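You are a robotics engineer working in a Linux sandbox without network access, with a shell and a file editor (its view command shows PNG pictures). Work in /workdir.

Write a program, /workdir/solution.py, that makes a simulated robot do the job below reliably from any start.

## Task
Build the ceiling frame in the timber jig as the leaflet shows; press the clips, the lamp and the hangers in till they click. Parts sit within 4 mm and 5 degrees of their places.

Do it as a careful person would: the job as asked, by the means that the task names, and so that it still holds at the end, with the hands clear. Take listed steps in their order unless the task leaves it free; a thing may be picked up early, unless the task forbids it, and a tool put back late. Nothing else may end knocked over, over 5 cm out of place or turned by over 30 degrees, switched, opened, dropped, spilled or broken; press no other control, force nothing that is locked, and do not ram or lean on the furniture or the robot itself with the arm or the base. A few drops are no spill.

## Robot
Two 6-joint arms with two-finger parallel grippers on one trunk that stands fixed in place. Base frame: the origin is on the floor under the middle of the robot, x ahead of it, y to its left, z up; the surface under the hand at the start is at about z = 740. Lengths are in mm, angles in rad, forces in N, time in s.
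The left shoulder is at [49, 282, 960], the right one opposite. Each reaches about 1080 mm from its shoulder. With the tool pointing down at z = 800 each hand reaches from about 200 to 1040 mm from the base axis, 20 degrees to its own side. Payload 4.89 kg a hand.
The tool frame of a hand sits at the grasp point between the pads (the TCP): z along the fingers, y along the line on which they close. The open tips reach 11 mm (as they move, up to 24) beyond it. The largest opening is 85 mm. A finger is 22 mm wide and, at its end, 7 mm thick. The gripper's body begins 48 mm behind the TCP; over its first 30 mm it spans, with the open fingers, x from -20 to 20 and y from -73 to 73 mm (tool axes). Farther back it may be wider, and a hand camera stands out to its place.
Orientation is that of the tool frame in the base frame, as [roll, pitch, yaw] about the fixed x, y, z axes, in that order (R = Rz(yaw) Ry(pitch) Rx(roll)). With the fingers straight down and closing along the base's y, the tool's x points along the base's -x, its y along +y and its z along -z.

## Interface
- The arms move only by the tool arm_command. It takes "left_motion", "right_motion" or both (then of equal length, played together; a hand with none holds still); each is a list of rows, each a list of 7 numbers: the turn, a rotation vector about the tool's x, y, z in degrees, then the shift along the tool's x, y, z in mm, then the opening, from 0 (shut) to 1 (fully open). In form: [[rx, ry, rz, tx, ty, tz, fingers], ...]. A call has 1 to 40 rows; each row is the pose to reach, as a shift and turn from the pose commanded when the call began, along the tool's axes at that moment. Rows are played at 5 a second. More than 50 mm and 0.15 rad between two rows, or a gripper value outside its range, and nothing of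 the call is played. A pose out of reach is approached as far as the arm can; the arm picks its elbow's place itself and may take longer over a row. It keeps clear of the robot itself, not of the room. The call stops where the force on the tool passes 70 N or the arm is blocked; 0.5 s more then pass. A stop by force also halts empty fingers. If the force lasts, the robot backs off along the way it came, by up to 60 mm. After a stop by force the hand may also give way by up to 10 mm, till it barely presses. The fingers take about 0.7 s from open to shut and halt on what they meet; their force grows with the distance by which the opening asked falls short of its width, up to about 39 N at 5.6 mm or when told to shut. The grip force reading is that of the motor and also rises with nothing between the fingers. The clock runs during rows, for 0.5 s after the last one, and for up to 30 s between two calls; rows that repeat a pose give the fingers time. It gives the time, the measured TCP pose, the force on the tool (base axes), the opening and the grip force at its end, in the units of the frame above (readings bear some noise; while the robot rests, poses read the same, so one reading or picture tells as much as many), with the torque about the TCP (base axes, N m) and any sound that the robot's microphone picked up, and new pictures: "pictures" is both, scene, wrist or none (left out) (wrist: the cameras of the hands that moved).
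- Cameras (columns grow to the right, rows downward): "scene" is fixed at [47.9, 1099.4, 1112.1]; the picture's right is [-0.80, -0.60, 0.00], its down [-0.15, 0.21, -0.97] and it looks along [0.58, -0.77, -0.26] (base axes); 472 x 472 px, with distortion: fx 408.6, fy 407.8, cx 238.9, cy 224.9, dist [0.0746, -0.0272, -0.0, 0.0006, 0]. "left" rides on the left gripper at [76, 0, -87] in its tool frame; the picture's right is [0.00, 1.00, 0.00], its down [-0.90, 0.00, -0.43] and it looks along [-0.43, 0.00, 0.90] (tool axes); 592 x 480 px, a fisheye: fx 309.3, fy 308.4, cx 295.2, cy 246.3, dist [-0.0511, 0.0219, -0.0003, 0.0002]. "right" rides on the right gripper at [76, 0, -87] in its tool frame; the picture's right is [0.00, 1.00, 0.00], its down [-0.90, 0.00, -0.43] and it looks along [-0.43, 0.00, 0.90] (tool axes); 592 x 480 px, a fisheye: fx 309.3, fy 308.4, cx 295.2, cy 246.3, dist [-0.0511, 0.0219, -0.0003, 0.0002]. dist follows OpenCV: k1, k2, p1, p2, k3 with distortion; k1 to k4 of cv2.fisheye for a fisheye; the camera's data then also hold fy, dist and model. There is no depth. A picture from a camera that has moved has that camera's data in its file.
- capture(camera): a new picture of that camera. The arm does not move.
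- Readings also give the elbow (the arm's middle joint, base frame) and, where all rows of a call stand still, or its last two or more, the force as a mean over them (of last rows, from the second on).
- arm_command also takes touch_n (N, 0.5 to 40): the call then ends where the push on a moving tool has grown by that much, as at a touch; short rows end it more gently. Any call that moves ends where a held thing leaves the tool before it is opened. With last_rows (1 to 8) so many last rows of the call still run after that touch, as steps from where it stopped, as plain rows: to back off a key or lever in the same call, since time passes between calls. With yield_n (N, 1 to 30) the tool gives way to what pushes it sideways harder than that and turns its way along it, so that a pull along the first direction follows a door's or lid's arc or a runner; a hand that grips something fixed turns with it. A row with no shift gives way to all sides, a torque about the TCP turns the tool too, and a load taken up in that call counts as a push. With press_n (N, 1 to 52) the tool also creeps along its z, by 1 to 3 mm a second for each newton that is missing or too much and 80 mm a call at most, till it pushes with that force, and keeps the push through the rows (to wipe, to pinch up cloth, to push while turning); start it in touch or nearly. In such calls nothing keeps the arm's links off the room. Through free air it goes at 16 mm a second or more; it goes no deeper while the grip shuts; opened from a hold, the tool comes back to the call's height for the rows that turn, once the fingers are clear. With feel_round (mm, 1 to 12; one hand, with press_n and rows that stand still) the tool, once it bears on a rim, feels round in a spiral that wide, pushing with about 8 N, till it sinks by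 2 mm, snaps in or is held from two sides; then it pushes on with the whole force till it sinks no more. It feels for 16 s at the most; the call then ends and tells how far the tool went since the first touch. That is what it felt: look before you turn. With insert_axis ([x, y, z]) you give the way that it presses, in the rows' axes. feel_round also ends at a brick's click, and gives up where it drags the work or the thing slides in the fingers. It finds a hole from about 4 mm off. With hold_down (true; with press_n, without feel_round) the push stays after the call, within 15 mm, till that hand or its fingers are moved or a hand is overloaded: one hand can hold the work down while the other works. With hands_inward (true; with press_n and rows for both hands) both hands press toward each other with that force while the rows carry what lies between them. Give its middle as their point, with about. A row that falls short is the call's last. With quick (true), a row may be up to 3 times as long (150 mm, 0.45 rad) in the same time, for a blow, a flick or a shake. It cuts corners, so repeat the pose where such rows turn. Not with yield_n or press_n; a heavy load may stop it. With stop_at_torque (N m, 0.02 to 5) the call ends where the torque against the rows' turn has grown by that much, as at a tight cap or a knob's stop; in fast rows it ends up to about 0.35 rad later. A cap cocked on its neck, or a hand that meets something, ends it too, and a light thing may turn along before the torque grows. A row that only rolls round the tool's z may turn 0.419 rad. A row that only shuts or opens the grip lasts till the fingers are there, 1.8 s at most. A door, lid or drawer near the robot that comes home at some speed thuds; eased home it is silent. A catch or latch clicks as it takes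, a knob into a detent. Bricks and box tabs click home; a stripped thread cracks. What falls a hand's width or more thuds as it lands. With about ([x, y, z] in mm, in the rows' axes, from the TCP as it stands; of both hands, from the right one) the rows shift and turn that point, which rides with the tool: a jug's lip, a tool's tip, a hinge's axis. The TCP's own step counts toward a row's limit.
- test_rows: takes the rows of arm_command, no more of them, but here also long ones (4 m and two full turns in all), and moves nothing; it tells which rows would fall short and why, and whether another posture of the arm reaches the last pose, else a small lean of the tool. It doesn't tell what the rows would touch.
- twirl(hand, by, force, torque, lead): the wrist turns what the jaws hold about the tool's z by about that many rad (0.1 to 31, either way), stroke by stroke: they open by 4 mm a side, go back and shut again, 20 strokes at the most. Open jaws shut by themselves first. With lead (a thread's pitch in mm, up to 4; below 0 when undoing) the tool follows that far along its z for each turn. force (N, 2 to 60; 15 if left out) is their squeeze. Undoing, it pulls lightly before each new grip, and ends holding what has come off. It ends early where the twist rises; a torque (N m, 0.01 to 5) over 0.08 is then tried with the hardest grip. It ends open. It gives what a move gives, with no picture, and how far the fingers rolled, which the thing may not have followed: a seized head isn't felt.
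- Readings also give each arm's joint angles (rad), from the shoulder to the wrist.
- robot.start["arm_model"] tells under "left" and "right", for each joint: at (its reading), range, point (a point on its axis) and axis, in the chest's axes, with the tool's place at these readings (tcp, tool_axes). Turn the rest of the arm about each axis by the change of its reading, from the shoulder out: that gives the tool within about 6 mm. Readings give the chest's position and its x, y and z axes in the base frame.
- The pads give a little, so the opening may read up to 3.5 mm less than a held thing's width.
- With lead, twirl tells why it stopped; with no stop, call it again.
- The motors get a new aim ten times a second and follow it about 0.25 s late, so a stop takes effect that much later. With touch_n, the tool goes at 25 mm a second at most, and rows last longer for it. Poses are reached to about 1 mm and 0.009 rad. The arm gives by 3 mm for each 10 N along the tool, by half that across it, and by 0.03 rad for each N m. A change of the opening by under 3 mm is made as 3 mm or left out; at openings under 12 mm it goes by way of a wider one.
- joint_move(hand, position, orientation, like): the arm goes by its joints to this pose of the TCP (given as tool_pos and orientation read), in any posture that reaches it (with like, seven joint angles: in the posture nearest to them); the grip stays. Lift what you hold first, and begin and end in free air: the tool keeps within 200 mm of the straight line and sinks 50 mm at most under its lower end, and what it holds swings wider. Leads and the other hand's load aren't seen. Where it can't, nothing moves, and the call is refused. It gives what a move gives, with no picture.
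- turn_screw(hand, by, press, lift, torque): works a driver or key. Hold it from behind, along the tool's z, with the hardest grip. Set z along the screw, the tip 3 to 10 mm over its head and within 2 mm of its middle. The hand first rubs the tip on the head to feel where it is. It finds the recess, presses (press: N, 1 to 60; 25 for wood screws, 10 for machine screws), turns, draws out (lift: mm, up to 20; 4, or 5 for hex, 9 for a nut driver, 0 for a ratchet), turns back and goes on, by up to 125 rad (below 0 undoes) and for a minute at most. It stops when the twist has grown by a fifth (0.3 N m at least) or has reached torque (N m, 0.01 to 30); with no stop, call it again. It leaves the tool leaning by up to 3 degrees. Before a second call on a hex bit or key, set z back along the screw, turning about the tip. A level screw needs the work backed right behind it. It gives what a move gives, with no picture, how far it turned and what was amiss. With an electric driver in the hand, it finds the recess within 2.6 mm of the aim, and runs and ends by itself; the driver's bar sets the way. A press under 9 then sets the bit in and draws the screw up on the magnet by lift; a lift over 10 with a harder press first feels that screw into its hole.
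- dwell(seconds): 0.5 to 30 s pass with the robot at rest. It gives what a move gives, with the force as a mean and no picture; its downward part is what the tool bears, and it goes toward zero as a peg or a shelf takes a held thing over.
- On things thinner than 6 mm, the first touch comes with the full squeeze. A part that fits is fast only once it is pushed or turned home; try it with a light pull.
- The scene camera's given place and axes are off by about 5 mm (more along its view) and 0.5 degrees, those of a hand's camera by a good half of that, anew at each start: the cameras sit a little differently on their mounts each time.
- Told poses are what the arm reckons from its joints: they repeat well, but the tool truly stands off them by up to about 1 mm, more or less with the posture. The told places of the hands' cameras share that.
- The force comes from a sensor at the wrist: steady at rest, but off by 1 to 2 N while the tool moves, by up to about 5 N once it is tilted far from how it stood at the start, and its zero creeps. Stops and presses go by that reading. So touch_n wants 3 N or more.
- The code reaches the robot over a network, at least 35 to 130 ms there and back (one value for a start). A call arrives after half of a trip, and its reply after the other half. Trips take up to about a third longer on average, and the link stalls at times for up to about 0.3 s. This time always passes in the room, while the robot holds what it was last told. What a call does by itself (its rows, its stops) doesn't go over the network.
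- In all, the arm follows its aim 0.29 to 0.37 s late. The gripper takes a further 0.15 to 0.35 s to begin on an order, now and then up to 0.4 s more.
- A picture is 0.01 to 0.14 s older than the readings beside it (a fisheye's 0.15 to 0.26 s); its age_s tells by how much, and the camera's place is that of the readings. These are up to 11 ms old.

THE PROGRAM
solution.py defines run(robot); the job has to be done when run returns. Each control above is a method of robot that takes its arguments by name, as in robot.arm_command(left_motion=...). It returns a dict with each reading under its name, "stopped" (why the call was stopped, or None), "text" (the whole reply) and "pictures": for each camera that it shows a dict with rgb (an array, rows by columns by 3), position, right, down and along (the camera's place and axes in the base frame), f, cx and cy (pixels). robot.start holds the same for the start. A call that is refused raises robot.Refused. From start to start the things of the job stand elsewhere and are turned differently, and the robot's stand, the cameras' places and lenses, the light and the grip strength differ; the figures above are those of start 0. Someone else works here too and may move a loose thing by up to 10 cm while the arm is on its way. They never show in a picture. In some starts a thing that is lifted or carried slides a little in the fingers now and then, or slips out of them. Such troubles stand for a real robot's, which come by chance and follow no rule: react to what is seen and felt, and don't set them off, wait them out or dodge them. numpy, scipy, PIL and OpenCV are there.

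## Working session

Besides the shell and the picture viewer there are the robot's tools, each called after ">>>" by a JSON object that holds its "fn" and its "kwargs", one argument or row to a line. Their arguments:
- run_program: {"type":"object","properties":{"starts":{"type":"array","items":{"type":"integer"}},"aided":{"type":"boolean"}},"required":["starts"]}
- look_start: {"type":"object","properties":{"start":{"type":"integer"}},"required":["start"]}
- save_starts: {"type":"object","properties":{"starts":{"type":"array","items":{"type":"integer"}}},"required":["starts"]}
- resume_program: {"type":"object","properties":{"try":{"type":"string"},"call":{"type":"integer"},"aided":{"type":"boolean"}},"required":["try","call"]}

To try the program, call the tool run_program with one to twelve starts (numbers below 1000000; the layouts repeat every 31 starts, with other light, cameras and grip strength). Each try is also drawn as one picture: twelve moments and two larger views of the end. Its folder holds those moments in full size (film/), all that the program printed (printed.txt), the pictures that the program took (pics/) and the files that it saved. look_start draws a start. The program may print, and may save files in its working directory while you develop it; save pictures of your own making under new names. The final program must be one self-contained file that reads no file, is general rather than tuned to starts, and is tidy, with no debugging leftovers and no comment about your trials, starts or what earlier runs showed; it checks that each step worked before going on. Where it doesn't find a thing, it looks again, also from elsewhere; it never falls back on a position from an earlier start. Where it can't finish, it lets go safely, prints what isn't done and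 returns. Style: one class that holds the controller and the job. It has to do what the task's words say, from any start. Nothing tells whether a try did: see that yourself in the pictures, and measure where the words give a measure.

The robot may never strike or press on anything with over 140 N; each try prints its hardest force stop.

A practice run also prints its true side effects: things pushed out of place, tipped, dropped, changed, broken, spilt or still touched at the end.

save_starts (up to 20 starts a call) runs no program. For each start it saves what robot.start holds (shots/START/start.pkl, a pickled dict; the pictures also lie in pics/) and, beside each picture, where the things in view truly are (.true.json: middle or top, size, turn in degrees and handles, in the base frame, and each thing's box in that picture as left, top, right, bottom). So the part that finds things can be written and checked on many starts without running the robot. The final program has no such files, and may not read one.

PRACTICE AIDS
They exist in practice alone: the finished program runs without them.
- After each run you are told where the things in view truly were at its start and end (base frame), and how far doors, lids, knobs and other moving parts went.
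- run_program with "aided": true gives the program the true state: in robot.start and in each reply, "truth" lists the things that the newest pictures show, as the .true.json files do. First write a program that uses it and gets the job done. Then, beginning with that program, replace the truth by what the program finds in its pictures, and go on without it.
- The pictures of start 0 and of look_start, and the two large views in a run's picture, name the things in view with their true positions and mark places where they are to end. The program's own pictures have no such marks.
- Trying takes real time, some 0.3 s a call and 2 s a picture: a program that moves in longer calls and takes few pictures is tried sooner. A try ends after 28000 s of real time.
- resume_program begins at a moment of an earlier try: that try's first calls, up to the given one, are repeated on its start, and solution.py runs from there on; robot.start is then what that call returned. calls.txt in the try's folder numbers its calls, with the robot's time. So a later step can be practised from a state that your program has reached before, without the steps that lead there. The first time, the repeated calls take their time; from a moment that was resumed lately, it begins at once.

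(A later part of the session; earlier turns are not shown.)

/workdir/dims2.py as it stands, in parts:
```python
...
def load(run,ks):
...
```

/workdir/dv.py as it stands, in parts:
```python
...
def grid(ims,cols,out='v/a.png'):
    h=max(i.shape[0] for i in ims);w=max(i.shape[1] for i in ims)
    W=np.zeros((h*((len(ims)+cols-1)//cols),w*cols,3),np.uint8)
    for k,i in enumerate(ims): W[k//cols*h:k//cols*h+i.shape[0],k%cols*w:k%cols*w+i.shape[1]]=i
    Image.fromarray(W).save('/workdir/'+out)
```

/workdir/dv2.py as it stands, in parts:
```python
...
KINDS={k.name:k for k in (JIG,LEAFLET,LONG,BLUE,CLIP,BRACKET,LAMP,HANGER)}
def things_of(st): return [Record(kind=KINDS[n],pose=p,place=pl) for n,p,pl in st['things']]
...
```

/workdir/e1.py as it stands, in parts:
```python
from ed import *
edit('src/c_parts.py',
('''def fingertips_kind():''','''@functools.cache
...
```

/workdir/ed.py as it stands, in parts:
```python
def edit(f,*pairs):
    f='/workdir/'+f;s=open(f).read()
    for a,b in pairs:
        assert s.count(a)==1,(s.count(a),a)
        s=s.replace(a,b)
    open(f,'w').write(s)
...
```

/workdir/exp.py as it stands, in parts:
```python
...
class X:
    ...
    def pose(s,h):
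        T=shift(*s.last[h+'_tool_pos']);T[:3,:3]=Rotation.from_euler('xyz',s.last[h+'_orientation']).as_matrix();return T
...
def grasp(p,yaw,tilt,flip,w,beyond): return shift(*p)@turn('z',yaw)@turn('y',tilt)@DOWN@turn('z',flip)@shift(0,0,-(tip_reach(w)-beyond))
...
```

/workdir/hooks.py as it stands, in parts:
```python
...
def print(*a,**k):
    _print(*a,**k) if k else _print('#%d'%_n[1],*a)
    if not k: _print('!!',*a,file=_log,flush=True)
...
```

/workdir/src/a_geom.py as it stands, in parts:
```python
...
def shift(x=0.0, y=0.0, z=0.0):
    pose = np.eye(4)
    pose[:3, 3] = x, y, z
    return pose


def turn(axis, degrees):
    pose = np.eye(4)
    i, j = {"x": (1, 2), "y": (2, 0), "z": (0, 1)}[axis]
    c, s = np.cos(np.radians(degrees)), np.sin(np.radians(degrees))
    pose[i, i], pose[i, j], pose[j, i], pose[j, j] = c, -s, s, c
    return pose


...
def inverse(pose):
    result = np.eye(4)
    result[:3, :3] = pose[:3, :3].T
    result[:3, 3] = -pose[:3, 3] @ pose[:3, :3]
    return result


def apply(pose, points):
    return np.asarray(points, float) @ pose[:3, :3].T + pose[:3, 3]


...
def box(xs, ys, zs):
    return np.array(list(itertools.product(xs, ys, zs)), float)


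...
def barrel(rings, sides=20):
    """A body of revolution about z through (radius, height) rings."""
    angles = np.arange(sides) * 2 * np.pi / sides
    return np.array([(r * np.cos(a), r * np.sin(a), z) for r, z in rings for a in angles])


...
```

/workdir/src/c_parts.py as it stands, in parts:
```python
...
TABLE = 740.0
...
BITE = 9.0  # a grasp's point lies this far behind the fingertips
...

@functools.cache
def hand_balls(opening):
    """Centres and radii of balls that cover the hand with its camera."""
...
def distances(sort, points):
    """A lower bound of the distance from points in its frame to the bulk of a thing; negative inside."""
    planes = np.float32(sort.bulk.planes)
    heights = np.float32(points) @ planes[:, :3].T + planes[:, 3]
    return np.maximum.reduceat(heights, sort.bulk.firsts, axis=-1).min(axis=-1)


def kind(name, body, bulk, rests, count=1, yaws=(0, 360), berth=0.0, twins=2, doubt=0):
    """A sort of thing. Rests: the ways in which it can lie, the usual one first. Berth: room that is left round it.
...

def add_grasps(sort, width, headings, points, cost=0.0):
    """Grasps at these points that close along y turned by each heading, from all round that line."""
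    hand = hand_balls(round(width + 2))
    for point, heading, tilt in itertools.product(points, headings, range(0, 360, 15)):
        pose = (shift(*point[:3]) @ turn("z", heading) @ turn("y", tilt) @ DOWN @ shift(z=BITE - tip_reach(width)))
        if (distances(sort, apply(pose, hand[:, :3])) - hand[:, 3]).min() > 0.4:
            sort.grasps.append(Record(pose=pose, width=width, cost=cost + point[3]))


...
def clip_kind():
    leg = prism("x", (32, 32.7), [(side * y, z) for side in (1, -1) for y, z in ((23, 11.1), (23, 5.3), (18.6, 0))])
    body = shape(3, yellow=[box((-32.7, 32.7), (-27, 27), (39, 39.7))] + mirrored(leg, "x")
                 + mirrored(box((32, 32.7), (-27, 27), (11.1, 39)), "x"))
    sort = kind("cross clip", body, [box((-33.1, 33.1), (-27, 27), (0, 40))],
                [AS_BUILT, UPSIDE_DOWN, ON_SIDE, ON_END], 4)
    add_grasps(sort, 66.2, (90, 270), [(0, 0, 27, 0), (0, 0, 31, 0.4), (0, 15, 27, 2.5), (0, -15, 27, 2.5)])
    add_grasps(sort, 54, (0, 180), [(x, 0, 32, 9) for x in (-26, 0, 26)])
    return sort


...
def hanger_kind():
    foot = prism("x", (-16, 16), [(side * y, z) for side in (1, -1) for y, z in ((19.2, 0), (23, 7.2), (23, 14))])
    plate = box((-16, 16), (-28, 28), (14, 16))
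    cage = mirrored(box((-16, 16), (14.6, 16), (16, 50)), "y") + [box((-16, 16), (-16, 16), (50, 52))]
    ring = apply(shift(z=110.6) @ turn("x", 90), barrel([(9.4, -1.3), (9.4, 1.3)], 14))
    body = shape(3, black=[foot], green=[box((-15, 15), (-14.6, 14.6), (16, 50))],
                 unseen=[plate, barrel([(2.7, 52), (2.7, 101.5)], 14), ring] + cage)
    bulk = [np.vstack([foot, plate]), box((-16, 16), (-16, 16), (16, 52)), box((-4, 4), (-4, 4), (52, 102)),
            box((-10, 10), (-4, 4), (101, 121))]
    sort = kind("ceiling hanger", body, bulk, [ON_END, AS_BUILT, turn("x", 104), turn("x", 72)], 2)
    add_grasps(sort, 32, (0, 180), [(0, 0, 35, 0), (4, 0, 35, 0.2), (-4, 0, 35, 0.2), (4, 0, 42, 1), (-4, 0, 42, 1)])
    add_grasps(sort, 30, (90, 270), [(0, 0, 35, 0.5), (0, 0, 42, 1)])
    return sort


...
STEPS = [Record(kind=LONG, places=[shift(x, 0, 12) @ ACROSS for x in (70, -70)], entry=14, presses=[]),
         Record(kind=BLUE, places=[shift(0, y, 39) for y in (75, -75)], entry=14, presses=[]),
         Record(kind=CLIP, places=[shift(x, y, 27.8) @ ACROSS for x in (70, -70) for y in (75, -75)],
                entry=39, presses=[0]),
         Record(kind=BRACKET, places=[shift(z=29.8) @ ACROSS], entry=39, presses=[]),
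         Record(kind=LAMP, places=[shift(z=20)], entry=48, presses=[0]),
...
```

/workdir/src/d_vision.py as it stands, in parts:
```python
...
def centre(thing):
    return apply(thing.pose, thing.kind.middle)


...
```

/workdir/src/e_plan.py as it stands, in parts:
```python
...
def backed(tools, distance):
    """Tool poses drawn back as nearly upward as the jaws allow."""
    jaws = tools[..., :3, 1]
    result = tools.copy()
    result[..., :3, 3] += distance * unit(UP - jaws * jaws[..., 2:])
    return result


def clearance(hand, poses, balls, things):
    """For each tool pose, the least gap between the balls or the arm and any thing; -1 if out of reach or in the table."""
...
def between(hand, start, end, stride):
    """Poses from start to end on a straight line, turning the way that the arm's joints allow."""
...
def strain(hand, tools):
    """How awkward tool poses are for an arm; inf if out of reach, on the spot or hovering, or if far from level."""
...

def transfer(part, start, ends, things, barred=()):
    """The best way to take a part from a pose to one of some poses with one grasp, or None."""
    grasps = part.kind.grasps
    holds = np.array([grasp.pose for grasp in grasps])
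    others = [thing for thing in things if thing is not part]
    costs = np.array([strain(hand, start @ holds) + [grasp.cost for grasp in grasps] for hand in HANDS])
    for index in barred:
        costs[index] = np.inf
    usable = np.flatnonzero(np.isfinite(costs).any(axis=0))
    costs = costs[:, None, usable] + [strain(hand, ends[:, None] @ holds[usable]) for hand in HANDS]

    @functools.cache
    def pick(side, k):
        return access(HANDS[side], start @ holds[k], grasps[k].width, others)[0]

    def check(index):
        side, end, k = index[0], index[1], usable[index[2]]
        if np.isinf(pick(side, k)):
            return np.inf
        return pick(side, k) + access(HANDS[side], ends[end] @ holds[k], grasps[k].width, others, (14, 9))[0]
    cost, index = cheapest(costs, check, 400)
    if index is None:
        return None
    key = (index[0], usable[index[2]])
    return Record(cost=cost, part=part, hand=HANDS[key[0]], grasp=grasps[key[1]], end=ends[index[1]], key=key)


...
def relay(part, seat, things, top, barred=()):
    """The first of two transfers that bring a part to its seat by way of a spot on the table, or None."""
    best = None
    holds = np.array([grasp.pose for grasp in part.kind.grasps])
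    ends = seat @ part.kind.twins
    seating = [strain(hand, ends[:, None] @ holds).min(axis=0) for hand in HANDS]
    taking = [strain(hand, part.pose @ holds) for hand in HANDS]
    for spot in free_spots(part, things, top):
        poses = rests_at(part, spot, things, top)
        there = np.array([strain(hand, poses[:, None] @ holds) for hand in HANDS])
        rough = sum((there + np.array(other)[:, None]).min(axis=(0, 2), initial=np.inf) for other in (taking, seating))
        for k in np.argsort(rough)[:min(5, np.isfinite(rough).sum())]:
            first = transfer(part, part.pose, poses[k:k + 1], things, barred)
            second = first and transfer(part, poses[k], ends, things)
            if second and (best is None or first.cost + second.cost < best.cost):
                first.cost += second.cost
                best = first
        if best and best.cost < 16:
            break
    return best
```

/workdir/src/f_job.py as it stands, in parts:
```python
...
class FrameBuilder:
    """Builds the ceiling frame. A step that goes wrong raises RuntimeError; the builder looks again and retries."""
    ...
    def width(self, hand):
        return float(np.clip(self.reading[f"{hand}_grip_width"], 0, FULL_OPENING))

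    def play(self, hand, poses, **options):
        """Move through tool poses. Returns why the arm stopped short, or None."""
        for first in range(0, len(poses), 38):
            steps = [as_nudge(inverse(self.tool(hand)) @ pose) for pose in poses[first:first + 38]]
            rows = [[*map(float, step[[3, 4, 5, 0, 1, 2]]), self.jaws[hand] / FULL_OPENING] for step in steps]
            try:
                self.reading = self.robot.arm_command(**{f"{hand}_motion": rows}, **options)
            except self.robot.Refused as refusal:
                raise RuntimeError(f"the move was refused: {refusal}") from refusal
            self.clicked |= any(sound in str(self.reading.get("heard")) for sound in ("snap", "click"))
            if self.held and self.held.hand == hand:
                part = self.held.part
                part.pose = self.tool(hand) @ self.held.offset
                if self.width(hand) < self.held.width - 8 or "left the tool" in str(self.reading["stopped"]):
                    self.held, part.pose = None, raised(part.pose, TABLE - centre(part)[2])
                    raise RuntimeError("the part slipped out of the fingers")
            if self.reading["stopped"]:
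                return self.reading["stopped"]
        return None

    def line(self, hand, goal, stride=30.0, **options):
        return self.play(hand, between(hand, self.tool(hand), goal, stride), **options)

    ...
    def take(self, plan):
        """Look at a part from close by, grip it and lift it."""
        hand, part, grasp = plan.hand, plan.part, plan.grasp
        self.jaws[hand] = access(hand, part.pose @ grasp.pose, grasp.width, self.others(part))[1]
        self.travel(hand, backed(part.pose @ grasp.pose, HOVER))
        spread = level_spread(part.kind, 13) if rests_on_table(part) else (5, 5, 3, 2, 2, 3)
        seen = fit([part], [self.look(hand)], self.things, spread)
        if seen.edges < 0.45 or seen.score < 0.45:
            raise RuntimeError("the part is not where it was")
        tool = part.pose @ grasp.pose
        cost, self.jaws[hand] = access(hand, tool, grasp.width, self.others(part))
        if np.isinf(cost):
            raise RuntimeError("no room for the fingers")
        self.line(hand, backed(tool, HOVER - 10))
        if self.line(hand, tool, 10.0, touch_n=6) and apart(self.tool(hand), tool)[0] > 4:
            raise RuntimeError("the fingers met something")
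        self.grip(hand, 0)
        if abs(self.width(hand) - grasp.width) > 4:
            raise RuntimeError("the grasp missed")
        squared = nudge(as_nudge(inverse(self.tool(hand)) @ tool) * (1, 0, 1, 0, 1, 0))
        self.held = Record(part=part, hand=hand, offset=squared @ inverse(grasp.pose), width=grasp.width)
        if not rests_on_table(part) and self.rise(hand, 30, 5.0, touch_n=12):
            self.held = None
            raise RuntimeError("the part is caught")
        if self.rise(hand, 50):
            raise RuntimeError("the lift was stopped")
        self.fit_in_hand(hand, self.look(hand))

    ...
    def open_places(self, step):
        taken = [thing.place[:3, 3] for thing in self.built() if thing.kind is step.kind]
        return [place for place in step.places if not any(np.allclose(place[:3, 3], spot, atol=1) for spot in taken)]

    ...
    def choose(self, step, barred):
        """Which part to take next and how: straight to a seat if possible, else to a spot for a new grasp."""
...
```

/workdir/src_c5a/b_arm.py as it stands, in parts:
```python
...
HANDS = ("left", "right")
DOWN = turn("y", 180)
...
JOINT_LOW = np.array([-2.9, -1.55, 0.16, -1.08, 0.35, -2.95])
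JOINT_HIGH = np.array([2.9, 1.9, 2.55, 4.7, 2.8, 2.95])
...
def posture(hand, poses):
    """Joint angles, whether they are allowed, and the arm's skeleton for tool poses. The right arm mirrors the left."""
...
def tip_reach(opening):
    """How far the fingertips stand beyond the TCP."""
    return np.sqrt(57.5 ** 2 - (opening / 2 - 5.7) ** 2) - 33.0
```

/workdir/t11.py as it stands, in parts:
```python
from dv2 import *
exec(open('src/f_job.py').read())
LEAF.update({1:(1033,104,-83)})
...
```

>>> {"fn": "run_program", "kwargs": {
  "starts": [11,13,14,15,18,20],
  "aided": true
}}

```text
start 11: the program ran to its end; ended at 523 s after 251 calls; force stops 0; side effects: none; picture: runs/014_start11/film.png
truly, at the start (base frame, mm): long channel middle [858.0, 320.0, 753.0], turned 1.0 degrees; blue-ended channel middle [762.0, 577.0, 753.0], turned 122.0 degrees; long channel middle [808.0, 402.0, 753.0], turned 1.0 degrees; blue-ended channel middle [721.0, -125.0, 753.0], turned -4.0 degrees; lamp bracket middle [899.0, -254.0, 753.0], turned -78.0 degrees; cross clip middle [658.0, -221.0, 760.0], turned 143.0 degrees; cross clip middle [618.0, -315.0, 760.0], turned -95.0 degrees; ceiling hanger middle [927.0, 652.0, 756.0], turned -69.0 degrees; cross clip middle [752.0, -351.0, 760.0], turned 26.0 degrees; cross clip middle [878.0, -389.0, 760.0], turned 15.0 degrees; ceiling hanger middle [1036.0, -266.0, 756.0], turned -112.0 degrees; spot lamp middle [941.0, -120.0, 767.0], turned 108.0 degrees
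truly, at the end (base frame, mm): long channel middle [854.0, 100.0, 765.0], turned -90.0 degrees; blue-ended channel middle [784.0, 175.0, 792.0], turned 0.0 degrees; long channel middle [715.0, 100.0, 765.0], turned 90.0 degrees; blue-ended channel middle [784.0, 25.0, 792.0], turned 0.0 degrees; lamp bracket middle [784.0, 100.0, 783.0], turned 90.0 degrees; cross clip middle [854.0, 175.0, 788.0], turned -90.0 degrees; cross clip middle [715.0, 25.0, 788.0], turned -90.0 degrees; ceiling hanger middle [784.0, 175.0, 852.0], turned 180.0 degrees; cross clip middle [854.0, 25.0, 788.0], turned 90.0 degrees; cross clip middle [715.0, 175.0, 788.0], turned -90.0 degrees; ceiling hanger middle [784.0, 25.0, 852.0], turned 180.0 degrees; spot lamp middle [784.0, 100.0, 795.0], turned -119.0 degrees

start 13: the program ran to its end; ended at 535 s after 261 calls; force stops 0; side effects: none; picture: runs/014_start13/film.png
truly, at the start (base frame, mm): long channel middle [711.0, 218.0, 753.0], turned 4.0 degrees; blue-ended channel middle [740.0, 512.0, 753.0], turned 154.0 degrees; long channel middle [706.0, 322.0, 753.0], turned 1.0 degrees; blue-ended channel middle [670.0, -224.0, 753.0], turned 0.0 degrees; lamp bracket middle [986.0, -422.0, 753.0], turned 36.0 degrees; cross clip middle [759.0, -376.0, 760.0], turned -158.0 degrees; cross clip middle [614.0, -540.0, 760.0], turned -111.0 degrees; ceiling hanger middle [1046.0, 392.0, 756.0], turned 89.0 degrees; cross clip middle [657.0, -308.0, 760.0], turned 177.0 degrees; cross clip middle [768.0, -522.0, 760.0], turned -140.0 degrees; ceiling hanger middle [900.0, -254.0, 756.0], turned 85.0 degrees; spot lamp middle [611.0, -409.0, 767.0], turned -115.0 degrees
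truly, at the end (base frame, mm): long channel middle [665.0, 0.0, 765.0], turned -90.0 degrees; blue-ended channel middle [734.0, 74.0, 792.0], turned -180.0 degrees; long channel middle [805.0, 0.0, 765.0], turned -90.0 degrees; blue-ended channel middle [734.0, -76.0, 792.0], turned 0.0 degrees; lamp bracket middle [734.0, -1.0, 783.0], turned 90.0 degrees; cross clip middle [805.0, -75.0, 788.0], turned -90.0 degrees; cross clip middle [664.0, -75.0, 788.0], turned -90.0 degrees; ceiling hanger middle [734.0, -76.0, 852.0], turned 180.0 degrees; cross clip middle [665.0, 75.0, 788.0], turned -91.0 degrees; cross clip middle [805.0, 75.0, 788.0], turned -90.0 degrees; ceiling hanger middle [734.0, 74.0, 852.0], turned 180.0 degrees; spot lamp middle [734.0, -1.0, 795.0], turned 179.0 degrees

start 14: the program ran to its end; ended at 585 s after 270 calls; force stops 0; side effects: none; picture: runs/014_start14/film.png
truly, at the start (base frame, mm): long channel middle [758.0, 418.0, 753.0], turned 1.0 degrees; blue-ended channel middle [763.0, 701.0, 753.0], turned 104.0 degrees; long channel middle [762.0, 510.0, 753.0], turned 4.0 degrees; blue-ended channel middle [707.0, -16.0, 753.0], turned 0.0 degrees; lamp bracket middle [732.0, -233.0, 753.0], turned 7.0 degrees; cross clip middle [655.0, -107.0, 760.0], turned 7.0 degrees; cross clip middle [720.0, -383.0, 760.0], turned -55.0 degrees; ceiling hanger middle [999.0, 495.0, 756.0], turned -126.0 degrees; cross clip middle [762.0, -117.0, 760.0], turned -26.0 degrees; cross clip middle [1065.0, -209.0, 760.0], turned -172.0 degrees; ceiling hanger middle [983.0, -106.0, 756.0], turned 82.0 degrees; spot lamp middle [839.0, -232.0, 767.0], turned 88.0 degrees
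truly, at the end (base frame, mm): long channel middle [715.0, 199.0, 765.0], turned 90.0 degrees; blue-ended channel middle [785.0, 274.0, 792.0], turned 0.0 degrees; long channel middle [854.0, 200.0, 765.0], turned -90.0 degrees; blue-ended channel middle [784.0, 125.0, 792.0], turned 0.0 degrees; lamp bracket middle [785.0, 199.0, 783.0], turned 90.0 degrees; cross clip middle [854.0, 125.0, 788.0], turned 90.0 degrees; cross clip middle [715.0, 274.0, 788.0], turned 89.0 degrees; ceiling hanger middle [785.0, 274.0, 852.0], turned 180.0 degrees; cross clip middle [854.0, 275.0, 788.0], turned -90.0 degrees; cross clip middle [714.0, 124.0, 788.0], turned 90.0 degrees; ceiling hanger middle [983.0, -106.0, 756.0], turned 82.0 degrees; spot lamp middle [785.0, 199.0, 795.0], turned -135.0 degrees
#225 ceiling hanger: no room for the hand with this hold; looking again
#269 Stopped: a ceiling hanger could not be seated. Not done: ceiling hanger

start 15: the program ran to its end; ended at 504 s after 253 calls; force stops 0; side effects: none; picture: runs/014_start15/film.png
truly, at the start (base frame, mm): long channel middle [821.0, 370.0, 753.0], turned 0.0 degrees; blue-ended channel middle [814.0, 619.0, 753.0], turned -165.0 degrees; long channel middle [784.0, 460.0, 753.0], turned -1.0 degrees; blue-ended channel middle [768.0, -61.0, 753.0], turned -2.0 degrees; lamp bracket middle [905.0, -177.0, 753.0], turned -92.0 degrees; cross clip middle [763.0, -159.0, 760.0], turned -159.0 degrees; cross clip middle [706.0, -321.0, 760.0], turned -16.0 degrees; ceiling hanger middle [1004.0, 374.0, 756.0], turned 75.0 degrees; cross clip middle [928.0, -278.0, 760.0], turned -92.0 degrees; cross clip middle [843.0, -278.0, 760.0], turned -73.0 degrees; ceiling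 hanger middle [1011.0, -56.0, 756.0], turned 78.0 degrees; spot lamp middle [928.0, -390.0, 767.0], turned -24.0 degrees
truly, at the end (base frame, mm): long channel middle [766.0, 150.0, 765.0], turned 90.0 degrees; blue-ended channel middle [835.0, 225.0, 792.0], turned -180.0 degrees; long channel middle [905.0, 150.0, 765.0], turned -90.0 degrees; blue-ended channel middle [835.0, 76.0, 792.0], turned 0.0 degrees; lamp bracket middle [835.0, 151.0, 783.0], turned -90.0 degrees; cross clip middle [905.0, 225.0, 788.0], turned -90.0 degrees; cross clip middle [766.0, 75.0, 788.0], turned 90.0 degrees; ceiling hanger middle [1004.0, 374.0, 756.0], turned 75.0 degrees; cross clip middle [905.0, 75.0, 788.0], turned -90.0 degrees; cross clip middle [766.0, 225.0, 788.0], turned -90.0 degrees; ceiling hanger middle [1011.0, -56.0, 756.0], turned 78.0 degrees; spot lamp middle [835.0, 151.0, 795.0], turned -137.0 degrees
#252 Stopped: a ceiling hanger could not be seated. Not done: ceiling hanger, ceiling hanger

start 18: the program ran to its end; ended at 620 s after 298 calls; force stops 0; side effects: none; picture: runs/014_start18/film.png
truly, at the start (base frame, mm): long channel middle [768.0, 224.0, 753.0], turned 3.0 degrees; blue-ended channel middle [718.0, 483.0, 753.0], turned 15.0 degrees; long channel middle [761.0, 319.0, 753.0], turned 0.0 degrees; blue-ended channel middle [712.0, -209.0, 753.0], turned -3.0 degrees; lamp bracket middle [827.0, -322.0, 753.0], turned -105.0 degrees; cross clip middle [710.0, -523.0, 760.0], turned -12.0 degrees; cross clip middle [612.0, -464.0, 760.0], turned 106.0 degrees; ceiling hanger middle [1003.0, 308.0, 756.0], turned -119.0 degrees; cross clip middle [634.0, -365.0, 760.0], turned 10.0 degrees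; cross clip middle [851.0, -509.0, 760.0], turned 110.0 degrees; ceiling hanger middle [1024.0, -310.0, 756.0], turned -61.0 degrees; spot lamp middle [943.0, -494.0, 767.0], turned 74.0 degrees
truly, at the end (base frame, mm): long channel middle [714.0, 0.0, 765.0], turned -90.0 degrees; blue-ended channel middle [784.0, 74.0, 792.0], turned 0.0 degrees; long channel middle [855.0, 0.0, 765.0], turned -90.0 degrees; blue-ended channel middle [785.0, -75.0, 792.0], turned 0.0 degrees; lamp bracket middle [783.0, 0.0, 783.0], turned -90.0 degrees; cross clip middle [714.0, -75.0, 788.0], turned 90.0 degrees; cross clip middle [714.0, 75.0, 788.0], turned 90.0 degrees; ceiling hanger middle [784.0, 74.0, 852.0], turned 179.0 degrees; cross clip middle [854.0, -75.0, 788.0], turned -90.0 degrees; cross clip middle [855.0, 75.0, 788.0], turned 90.0 degrees; ceiling hanger middle [1024.0, -310.0, 756.0], turned -61.0 degrees; spot lamp middle [783.0, 0.0, 795.0], turned -179.0 degrees
#60 long channel: the part does not sit in its place; looking again
#297 Stopped: a ceiling hanger could not be seated. Not done: ceiling hanger

start 20: the program ran to its end; ended at 579 s after 263 calls; force stops 0; side effects: none; picture: runs/014_start20/film.png
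truly, at the start (base frame, mm): long channel middle [768.0, 366.0, 753.0], turned -3.0 degrees; blue-ended channel middle [736.0, 636.0, 753.0], turned 117.0 degrees; long channel middle [832.0, 458.0, 753.0], turned -179.0 degrees; blue-ended channel middle [738.0, -72.0, 753.0], turned -1.0 degrees; lamp bracket middle [751.0, -368.0, 753.0], turned -169.0 degrees; cross clip middle [710.0, -176.0, 760.0], turned -76.0 degrees; cross clip middle [619.0, -260.0, 760.0], turned -89.0 degrees; ceiling hanger middle [1023.0, 575.0, 756.0], turned 122.0 degrees; cross clip middle [819.0, -183.0, 760.0], turned -6.0 degrees; cross clip middle [938.0, -230.0, 760.0], turned 28.0 degrees; ceiling hanger middle [924.0, -23.0, 756.0], turned 142.0 degrees; spot lamp middle [735.0, -269.0, 767.0], turned 179.0 degrees
truly, at the end (base frame, mm): long channel middle [716.0, 150.0, 765.0], turned 90.0 degrees; blue-ended channel middle [786.0, 225.0, 792.0], turned -180.0 degrees; long channel middle [855.0, 150.0, 765.0], turned 90.0 degrees; blue-ended channel middle [785.0, 75.0, 792.0], turned 0.0 degrees; lamp bracket middle [787.0, 152.0, 783.0], turned 90.0 degrees; cross clip middle [855.0, 75.0, 788.0], turned -90.0 degrees; cross clip middle [855.0, 225.0, 788.0], turned -90.0 degrees; ceiling hanger middle [786.0, 225.0, 852.0], turned 180.0 degrees; cross clip middle [716.0, 225.0, 788.0], turned -90.0 degrees; cross clip middle [716.0, 75.0, 788.0], turned -90.0 degrees; ceiling hanger middle [924.0, -23.0, 756.0], turned 142.0 degrees; spot lamp middle [787.0, 152.0, 795.0], turned -135.0 degrees
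#107 cross clip: the part is not where it was; looking again
#262 Stopped: a ceiling hanger could not be seated. Not done: ceiling hanger
```

```bash
cd /workdir && export OMP_NUM_THREADS=1 OPENBLAS_NUM_THREADS=1 && cat > t50.py <<'E'
from dv2 import *
def last_state(run,n=-1):
    f=sorted(glob.glob(f'runs/{run}*/state*.pkl'))[n];st=pickle.load(open(f,'rb'));return things_of(st),st['top']
def plot(T,top,extra=()):
    im=np.full((560,900,3),255,np.uint8);P=lambda p:np.int32(np.c_[450-(p[:,1]-T[0].pose[1,3])*.65,560-(p[:,0]-500)*.65])
    for t in T:
        for q in t.kind.body.pieces: cv2.polylines(im,[cv2.convexHull(P(apply(t.pose,q)))],1,(0,0,0) if t.place is None else (160,160,160))
    return im
if __name__=='__main__':
  ims=[]
  for run in sys.argv[1:]:
    T,top=last_state(run);ims.append(plot(T,top));print(run,'leaflet',centre(T[1]).round(),'yaw %.0f'%np.degrees(np.arctan2(T[1].pose[1,0],T[1].pose[0,0])))
    for p in [t for t in T if t.place is None and t.kind.grasps]:
        print(' ',p.kind.name,centre(p).round(),'rod',p.pose[:3,2],'x',p.pose[:3,0]);O=[t for t in T if t is not p]
        for h in HANDS:
            o=[]
            for g in p.kind.grasps:
                tool=p.pose@g.pose
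                if abs(tool[2,1])<.7 and tool[2,2]<-.2 and g.cost==0:
                    j=[posture(h,backed(tool,d))[0][0] for d in (0,70)];sl=np.min([np.minimum(q-JOINT_LOW,JOINT_HIGH-q) for q in j],0)
                    if sl.min()>-.1 : o.append('%.0f:j%d %.2f c%.0f'%(np.degrees(np.arcsin(tool[:3,2]@p.pose[:3,2])),sl.argmin(),sl.min(),clearance(h,[backed(tool,d) for d in(0,28,55)],hand_balls(42),O).min()))
            print('    ',h,*o,sep=' | ')
  grid(ims,2)
E
python t50.py 014_start14 014_start15 014_start18 014_start20
```

```text
014_start14 leaflet [784. 126. 792.] yaw -0
  ceiling hanger [ 983. -104.  756.] rod [-0.01 -1.    0.  ] x [ 0. -0. -1.]
     | left
     | right
014_start15 leaflet [836. 224. 793.] yaw 180
  ceiling hanger [1011.  -56.  756.] rod [-0.07 -1.    0.  ] x [ 0. -0. -1.]
     | left
     | right
  ceiling hanger [1006.  375.  756.] rod [-0.12 -0.99  0.  ] x [ 0. -0. -1.]
     | left
     | right
014_start18 leaflet [785.  73. 793.] yaw -0
  ceiling hanger [1021. -311.  756.] rod [ 0.32 -0.95  0.  ] x [ 0. -0. -1.]
     | left
     | right
014_start20 leaflet [785.  76. 792.] yaw -180
  ceiling hanger [924. -22. 756.] rod [0.96 0.27 0.  ] x [ 0.  0. -1.]
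     | left | 15:j2 0.20 c-3 | 15:j2 0.20 c-3
     | right | 15:j2 0.60 c-3
```

```bash
cd /workdir && export OMP_NUM_THREADS=1 OPENBLAS_NUM_THREADS=1 && python - <<'E'
from ed import *
between('src/c_parts.py','def add_grasps(','@functools.cache\ndef gripper_kind','''def add_grasps(sort, width, headings, points, bite=BITE, firm=True):
    """Grasps at points (x, y, z, cost) that close along y turned by each heading, from all round that line.

    Only a firm grasp serves to seat the part.
    """
    hand = hand_balls(round(width + 2))
    for point, heading, tilt in itertools.product(points, headings, range(0, 360, 15)):
        pose = shift(*point[:3]) @ turn("z", heading) @ turn("y", tilt) @ DOWN @ shift(z=bite - tip_reach(width))
        if (distances(sort, apply(pose, hand[:, :3])) - hand[:, 3]).min() > 0.4:
            sort.grasps.append(Record(pose=pose, width=width, cost=point[3], firm=firm))


''')
edit('src/c_parts.py',('box((-4, 4), (-4, 4), (52, 102)),\n            box((-10, 10), (-4, 4), (101, 121))]','barrel([(3, 52), (3, 102)], 12),\n            box((-10, 10), (-2, 2), (101, 121))]'),
('''    add_grasps(sort, 30, (90, 270), [(0, 0, 35, 0.5), (0, 0, 42, 1)])
''','''    add_grasps(sort, 30, (90, 270), [(0, 0, 35, 0.5), (0, 0, 42, 1)])
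    add_grasps(sort, 6, range(0, 360, 15), [(0, 0, 72, 3), (0, 0, 86, 4)], bite=6.0, firm=False)
'''),
('add_grasps(sort, 54, (0, 180), [(x, 0, 32, 9) for x in (-26, 0, 26)])','add_grasps(sort, 54, (0, 180), [(x, 0, 32, 9) for x in (-26, 0, 26)])'))
edit('src/e_plan.py',('''def transfer(part, start, ends, things, barred=()):
    """The best way to take a part from a pose to one of some poses with one grasp, or None."""''','''def transfer(part, start, ends, things, barred=(), seating=True):
    """The best way to take a part from a pose to one of some poses with one grasp, or None."""'''),
('+ [grasp.cost for grasp in grasps] for hand in HANDS])','+ [grasp.cost if grasp.firm or not seating else np.inf for grasp in grasps]\n                      for hand in HANDS])'),
('    seating = [strain(hand, ends[:, None] @ holds).min(axis=0) for hand in HANDS]','    loose = [0 if grasp.firm else np.inf for grasp in part.kind.grasps]\n    seating = [strain(hand, ends[:, None] @ holds).min(axis=0) + loose for hand in HANDS]'),
('first = transfer(part, part.pose, poses[k:k + 1], things, barred)','first = transfer(part, part.pose, poses[k:k + 1], things, barred, seating=False)'))
edit('src/f_job.py',('self.width(hand) < self.held.width - 8 or','self.width(hand) < max(self.held.width - 8, 2) or'),('abs(self.width(hand) - grasp.width) > 4:','abs(self.width(hand) - grasp.width) > min(4, 0.7 * grasp.width):'))
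E
cat > t14.py <<'E'
from dv2 import *
exec(open('src/f_job.py').read())
import os
def layouts():
    L={}
    for f in glob.glob('v/found*.pkl'):
        th=[Record(kind=KINDS[n],pose=p,place=None) for n,p in pickle.load(open(f,'rb'))];J=th[0].pose
        if len(th)==14: L[int(f[7:-4])]=th,np.array([[-1,0,J[0,3]-216],[1,0,-J[0,3]-484],[0,1,-J[1,3]-650],[0,-1,J[1,3]-650]])
    for d in sorted(glob.glob('runs/01[3-9]_*')+glob.glob('runs/0[2-9]*')):
        f=sorted(glob.glob(d+'/state*.pkl'))
        if f and int(f[0][-7:-4])<40: st=pickle.load(open(f[0],'rb'));L[int(d.split('start')[1].split('_')[0])%31]=things_of(st),st['top']
    return L
def tilt(T): return round(np.degrees(np.arccos(-T[2,2])))
def builder(th,top):
    b=FrameBuilder.__new__(FrameBuilder);b.things,b.top,b.jig=th,top,th[0];return b
if __name__=='__main__':
  L=layouts();print({k.name[:6]:len(k.grasps) for k in KINDS.values()},'lacking',sorted(set(range(31))-set(L)))
  for s in sorted(L)[int(sys.argv[1])::2] if len(sys.argv)==2 else map(int,sys.argv[2:]):
    b=builder(*L[s]);o=[];t0=time.time()
    for st in STEPS:
        n=0
        while b.open_places(st):
            p=b.choose(st,[]);n+=1
            if p is None or n>9:
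                q=[t for t in b.things if t.kind is st.kind and t.place is None][0];o.append(st.kind.name[:3]+':FAIL'+str(centre(q).round()));q.place=b.open_places(st)[0];q.pose=b.jig.pose@q.place;continue
            if p.cost>10 or not p.direct: o.append(f'{st.kind.name[:2]}:{"" if p.direct else "R"}{p.hand[0]}{p.cost:.0f}/{tilt(p.part.pose@p.grasp.pose)},{tilt(p.end@p.grasp.pose)}'+('rod' if not p.grasp.firm else ''))
            p.part.pose=p.end
            if p.direct: p.part.place=inverse(b.jig.pose)@p.end
    print(s,'%.0fs'%(time.time()-t0),*o,flush=True)
E
python t14.py 0 > o1 2>&1 & python t14.py 1 > o2 2>&1; wait; cat o1; tail -n +2 o2
```

```text
{'jig': 0, 'leafle': 0, 'long c': 334, 'blue-e': 340, 'cross ': 280, 'lamp b': 144, 'spot l': 180, 'ceilin': 588} lacking [3, 21, 22, 25, 28, 29, 30]
0 2s lo:Rl8/0,0
2 3s sp:Rr8/22,22 ce:Rr20/15,15rod
/workdir/t14.py:13: RuntimeWarning: invalid value encountered in arccos
  def tilt(T): return round(np.degrees(np.arccos(-T[2,2])))
Traceback (most recent call last):
  File "/workdir/t14.py", line 26, in <module>
    if p.cost>10 or not p.direct: o.append(f'{st.kind.name[:2]}:{"" if p.direct else "R"}{p.hand[0]}{p.cost:.0f}/{tilt(p.part.pose@p.grasp.pose)},{tilt(p.end@p.grasp.pose)}'+('rod' if not p.grasp.firm else ''))
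                                                                                                                  ~~~~^^^^^^^^^^^^^^^^^^^^^^^^^^
  File "/workdir/t14.py", line 13, in tilt
    def tilt(T): return round(np.degrees(np.arccos(-T[2,2])))
                        ~~~~~^^^^^^^^^^^^^^^^^^^^^^^^^^^^^^^^
ValueError: cannot convert float NaN to integer
1 1s
4 1s cr:Rr14/15,15
6 1s
8 1s ce:Rr7/0,0
10 1s ce:Rr10/30,30
12 1s ce:Rr7/0,0 ce:Rl7/15,15
14 10s cr:Rr15/30,30 ce:Rl8/15,15 ce:Rr17/21,75rod
16 6s ce:Rl10/30,30 cei:FAIL[1040. -179.  756.]
18 4s ce:Rr20/15,15rod
20 2s ce:Rl10/30,30 ce:Rr13/15,15rod
24 3s lon:FAIL[984. 587. 753.]
27 4s cei:FAIL[1045.  659.  756.]
```

```bash
cd /workdir && export OMP_NUM_THREADS=1 OPENBLAS_NUM_THREADS=1 && sed -i 's/np.arccos(-T\[2,2\])/np.arccos(-T[2,2].clip(-1,1))/' t14.py && python t14.py 0 5 7 9 11 13 15 17 19 23 26 | tail -n +2; cat > t51.py <<'E'
from t14 import *
from t50 import plot
L=layouts();ims=[]
for s,x,y in [eval(a) for a in sys.argv[1:]]:
    T,top=L[s];ims.append(plot(T,top));p=min(T,key=lambda t:np.linalg.norm(centre(t)[:2]-(x,y)));O=[t for t in T if t is not p]
    print(s,p.kind.name,centre(p).round(),'z',p.pose[:3,2],'x',p.pose[:3,0])
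    for h in HANDS:
        o=[]
        for g in p.kind.grasps:
            tool=p.pose@g.pose
            if abs(tool[2,1])<.9 and tool[2,2]<-.2:
                j=[posture(h,backed(tool,d))[0][0] for d in (0,70)];sl=np.min([np.minimum(q-JOINT_LOW,JOINT_HIGH-q) for q in j],0)
                if sl.min()>-.05:
                    B=hand_balls(round(g.width+9));P=[backed(tool,d) for d in(0,28,55)]
                    o.append('w%d t%d jaw%.2f j%d %.2f c%.0f tab%.0f'%(g.width,tilt(tool),tool[2,1],sl.argmin(),sl.min(),clearance(h,P,B,O).min(),(apply(tool,B[:,:3])[:,2]-B[:,3]).min()-TABLE))
        print('    ',h,len(o),*sorted(set(o))[:10],sep=' | ')
grid(ims,2)
E
python t51.py 16,1040,-179 27,1045,659 24,984,587
```

```text
5 3s ce:Rl10/0,0rod
7 1s
9 2s ce:Rl7/0,0
11 3s sp:Rr17/30,75
13 3s ce:Rr7/0,0 ce:Rl9/30,30
15 8s ce:Rl18/21,75rod cei:FAIL[1011.  -56.  756.]
17 1s ce:Rl7/0,0
19 6s sp:Rr8/22,22 ce:Rl8/15,15 cei:FAIL[982.  33. 756.]
23 1s ce:r17/30,60
26 1s ce:Rl8/15,15
16 ceiling hanger [1040. -179.  756.] z [ 0. -1.  0.] x [ 0. -0. -1.]
     | left | 0
     | right | 54 | w6 t30 jaw-0.50 j2 0.41 c20 tab3 | w6 t30 jaw-0.50 j2 0.44 c20 tab3 | w6 t30 jaw0.50 j2 0.41 c20 tab3 | w6 t30 jaw0.50 j2 0.44 c20 tab3 | w6 t33 jaw-0.50 j2 0.17 c-1 tab1 | w6 t33 jaw-0.50 j2 0.23 c-1 tab1 | w6 t33 jaw-0.50 j2 0.49 c-1 tab1 | w6 t33 jaw-0.50 j2 0.51 c-1 tab1 | w6 t33 jaw0.50 j2 0.17 c-1 tab1 | w6 t33 jaw0.50 j2 0.23 c-1 tab1
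27 ceiling hanger [1045.  659.  756.] z [ 0.8 -0.6  0. ] x [ 0.  0. -1.]
     | left | 24 | w6 t33 jaw-0.26 j2 0.18 c-1 tab2 | w6 t33 jaw-0.50 j2 0.26 c-1 tab1 | w6 t33 jaw-0.50 j2 0.36 c-1 tab1 | w6 t33 jaw0.26 j2 0.18 c-1 tab2 | w6 t33 jaw0.50 j2 0.26 c-1 tab1 | w6 t33 jaw0.50 j2 0.36 c-1 tab1 | w6 t45 jaw-0.71 j2 0.01 c-1 tab1 | w6 t45 jaw-0.71 j2 0.20 c-1 tab1 | w6 t45 jaw0.71 j2 0.01 c-1 tab1 | w6 t45 jaw0.71 j2 0.20 c-1 tab1
     | right | 0
24 long channel [984. 587. 753.] z [-0. -0.  1.] x [ 0.38 -0.93  0.  ]
     | left | 30 | w60 t30 jaw-0.00 j2 -0.01 c30 tab7 | w60 t30 jaw-0.00 j2 -0.02 c-1 tab3 | w60 t30 jaw-0.00 j2 -0.04 c30 tab7 | w60 t30 jaw-0.00 j2 0.00 c-1 tab3 | w60 t30 jaw0.00 j2 -0.01 c30 tab7 | w60 t30 jaw0.00 j2 -0.02 c-1 tab3 | w60 t30 jaw0.00 j2 -0.04 c30 tab7 | w60 t30 jaw0.00 j2 0.00 c-1 tab3 | w60 t45 jaw-0.00 j2 -0.00 c-1 tab2 | w60 t45 jaw-0.00 j2 -0.01 c-1 tab2
     | right | 0
```

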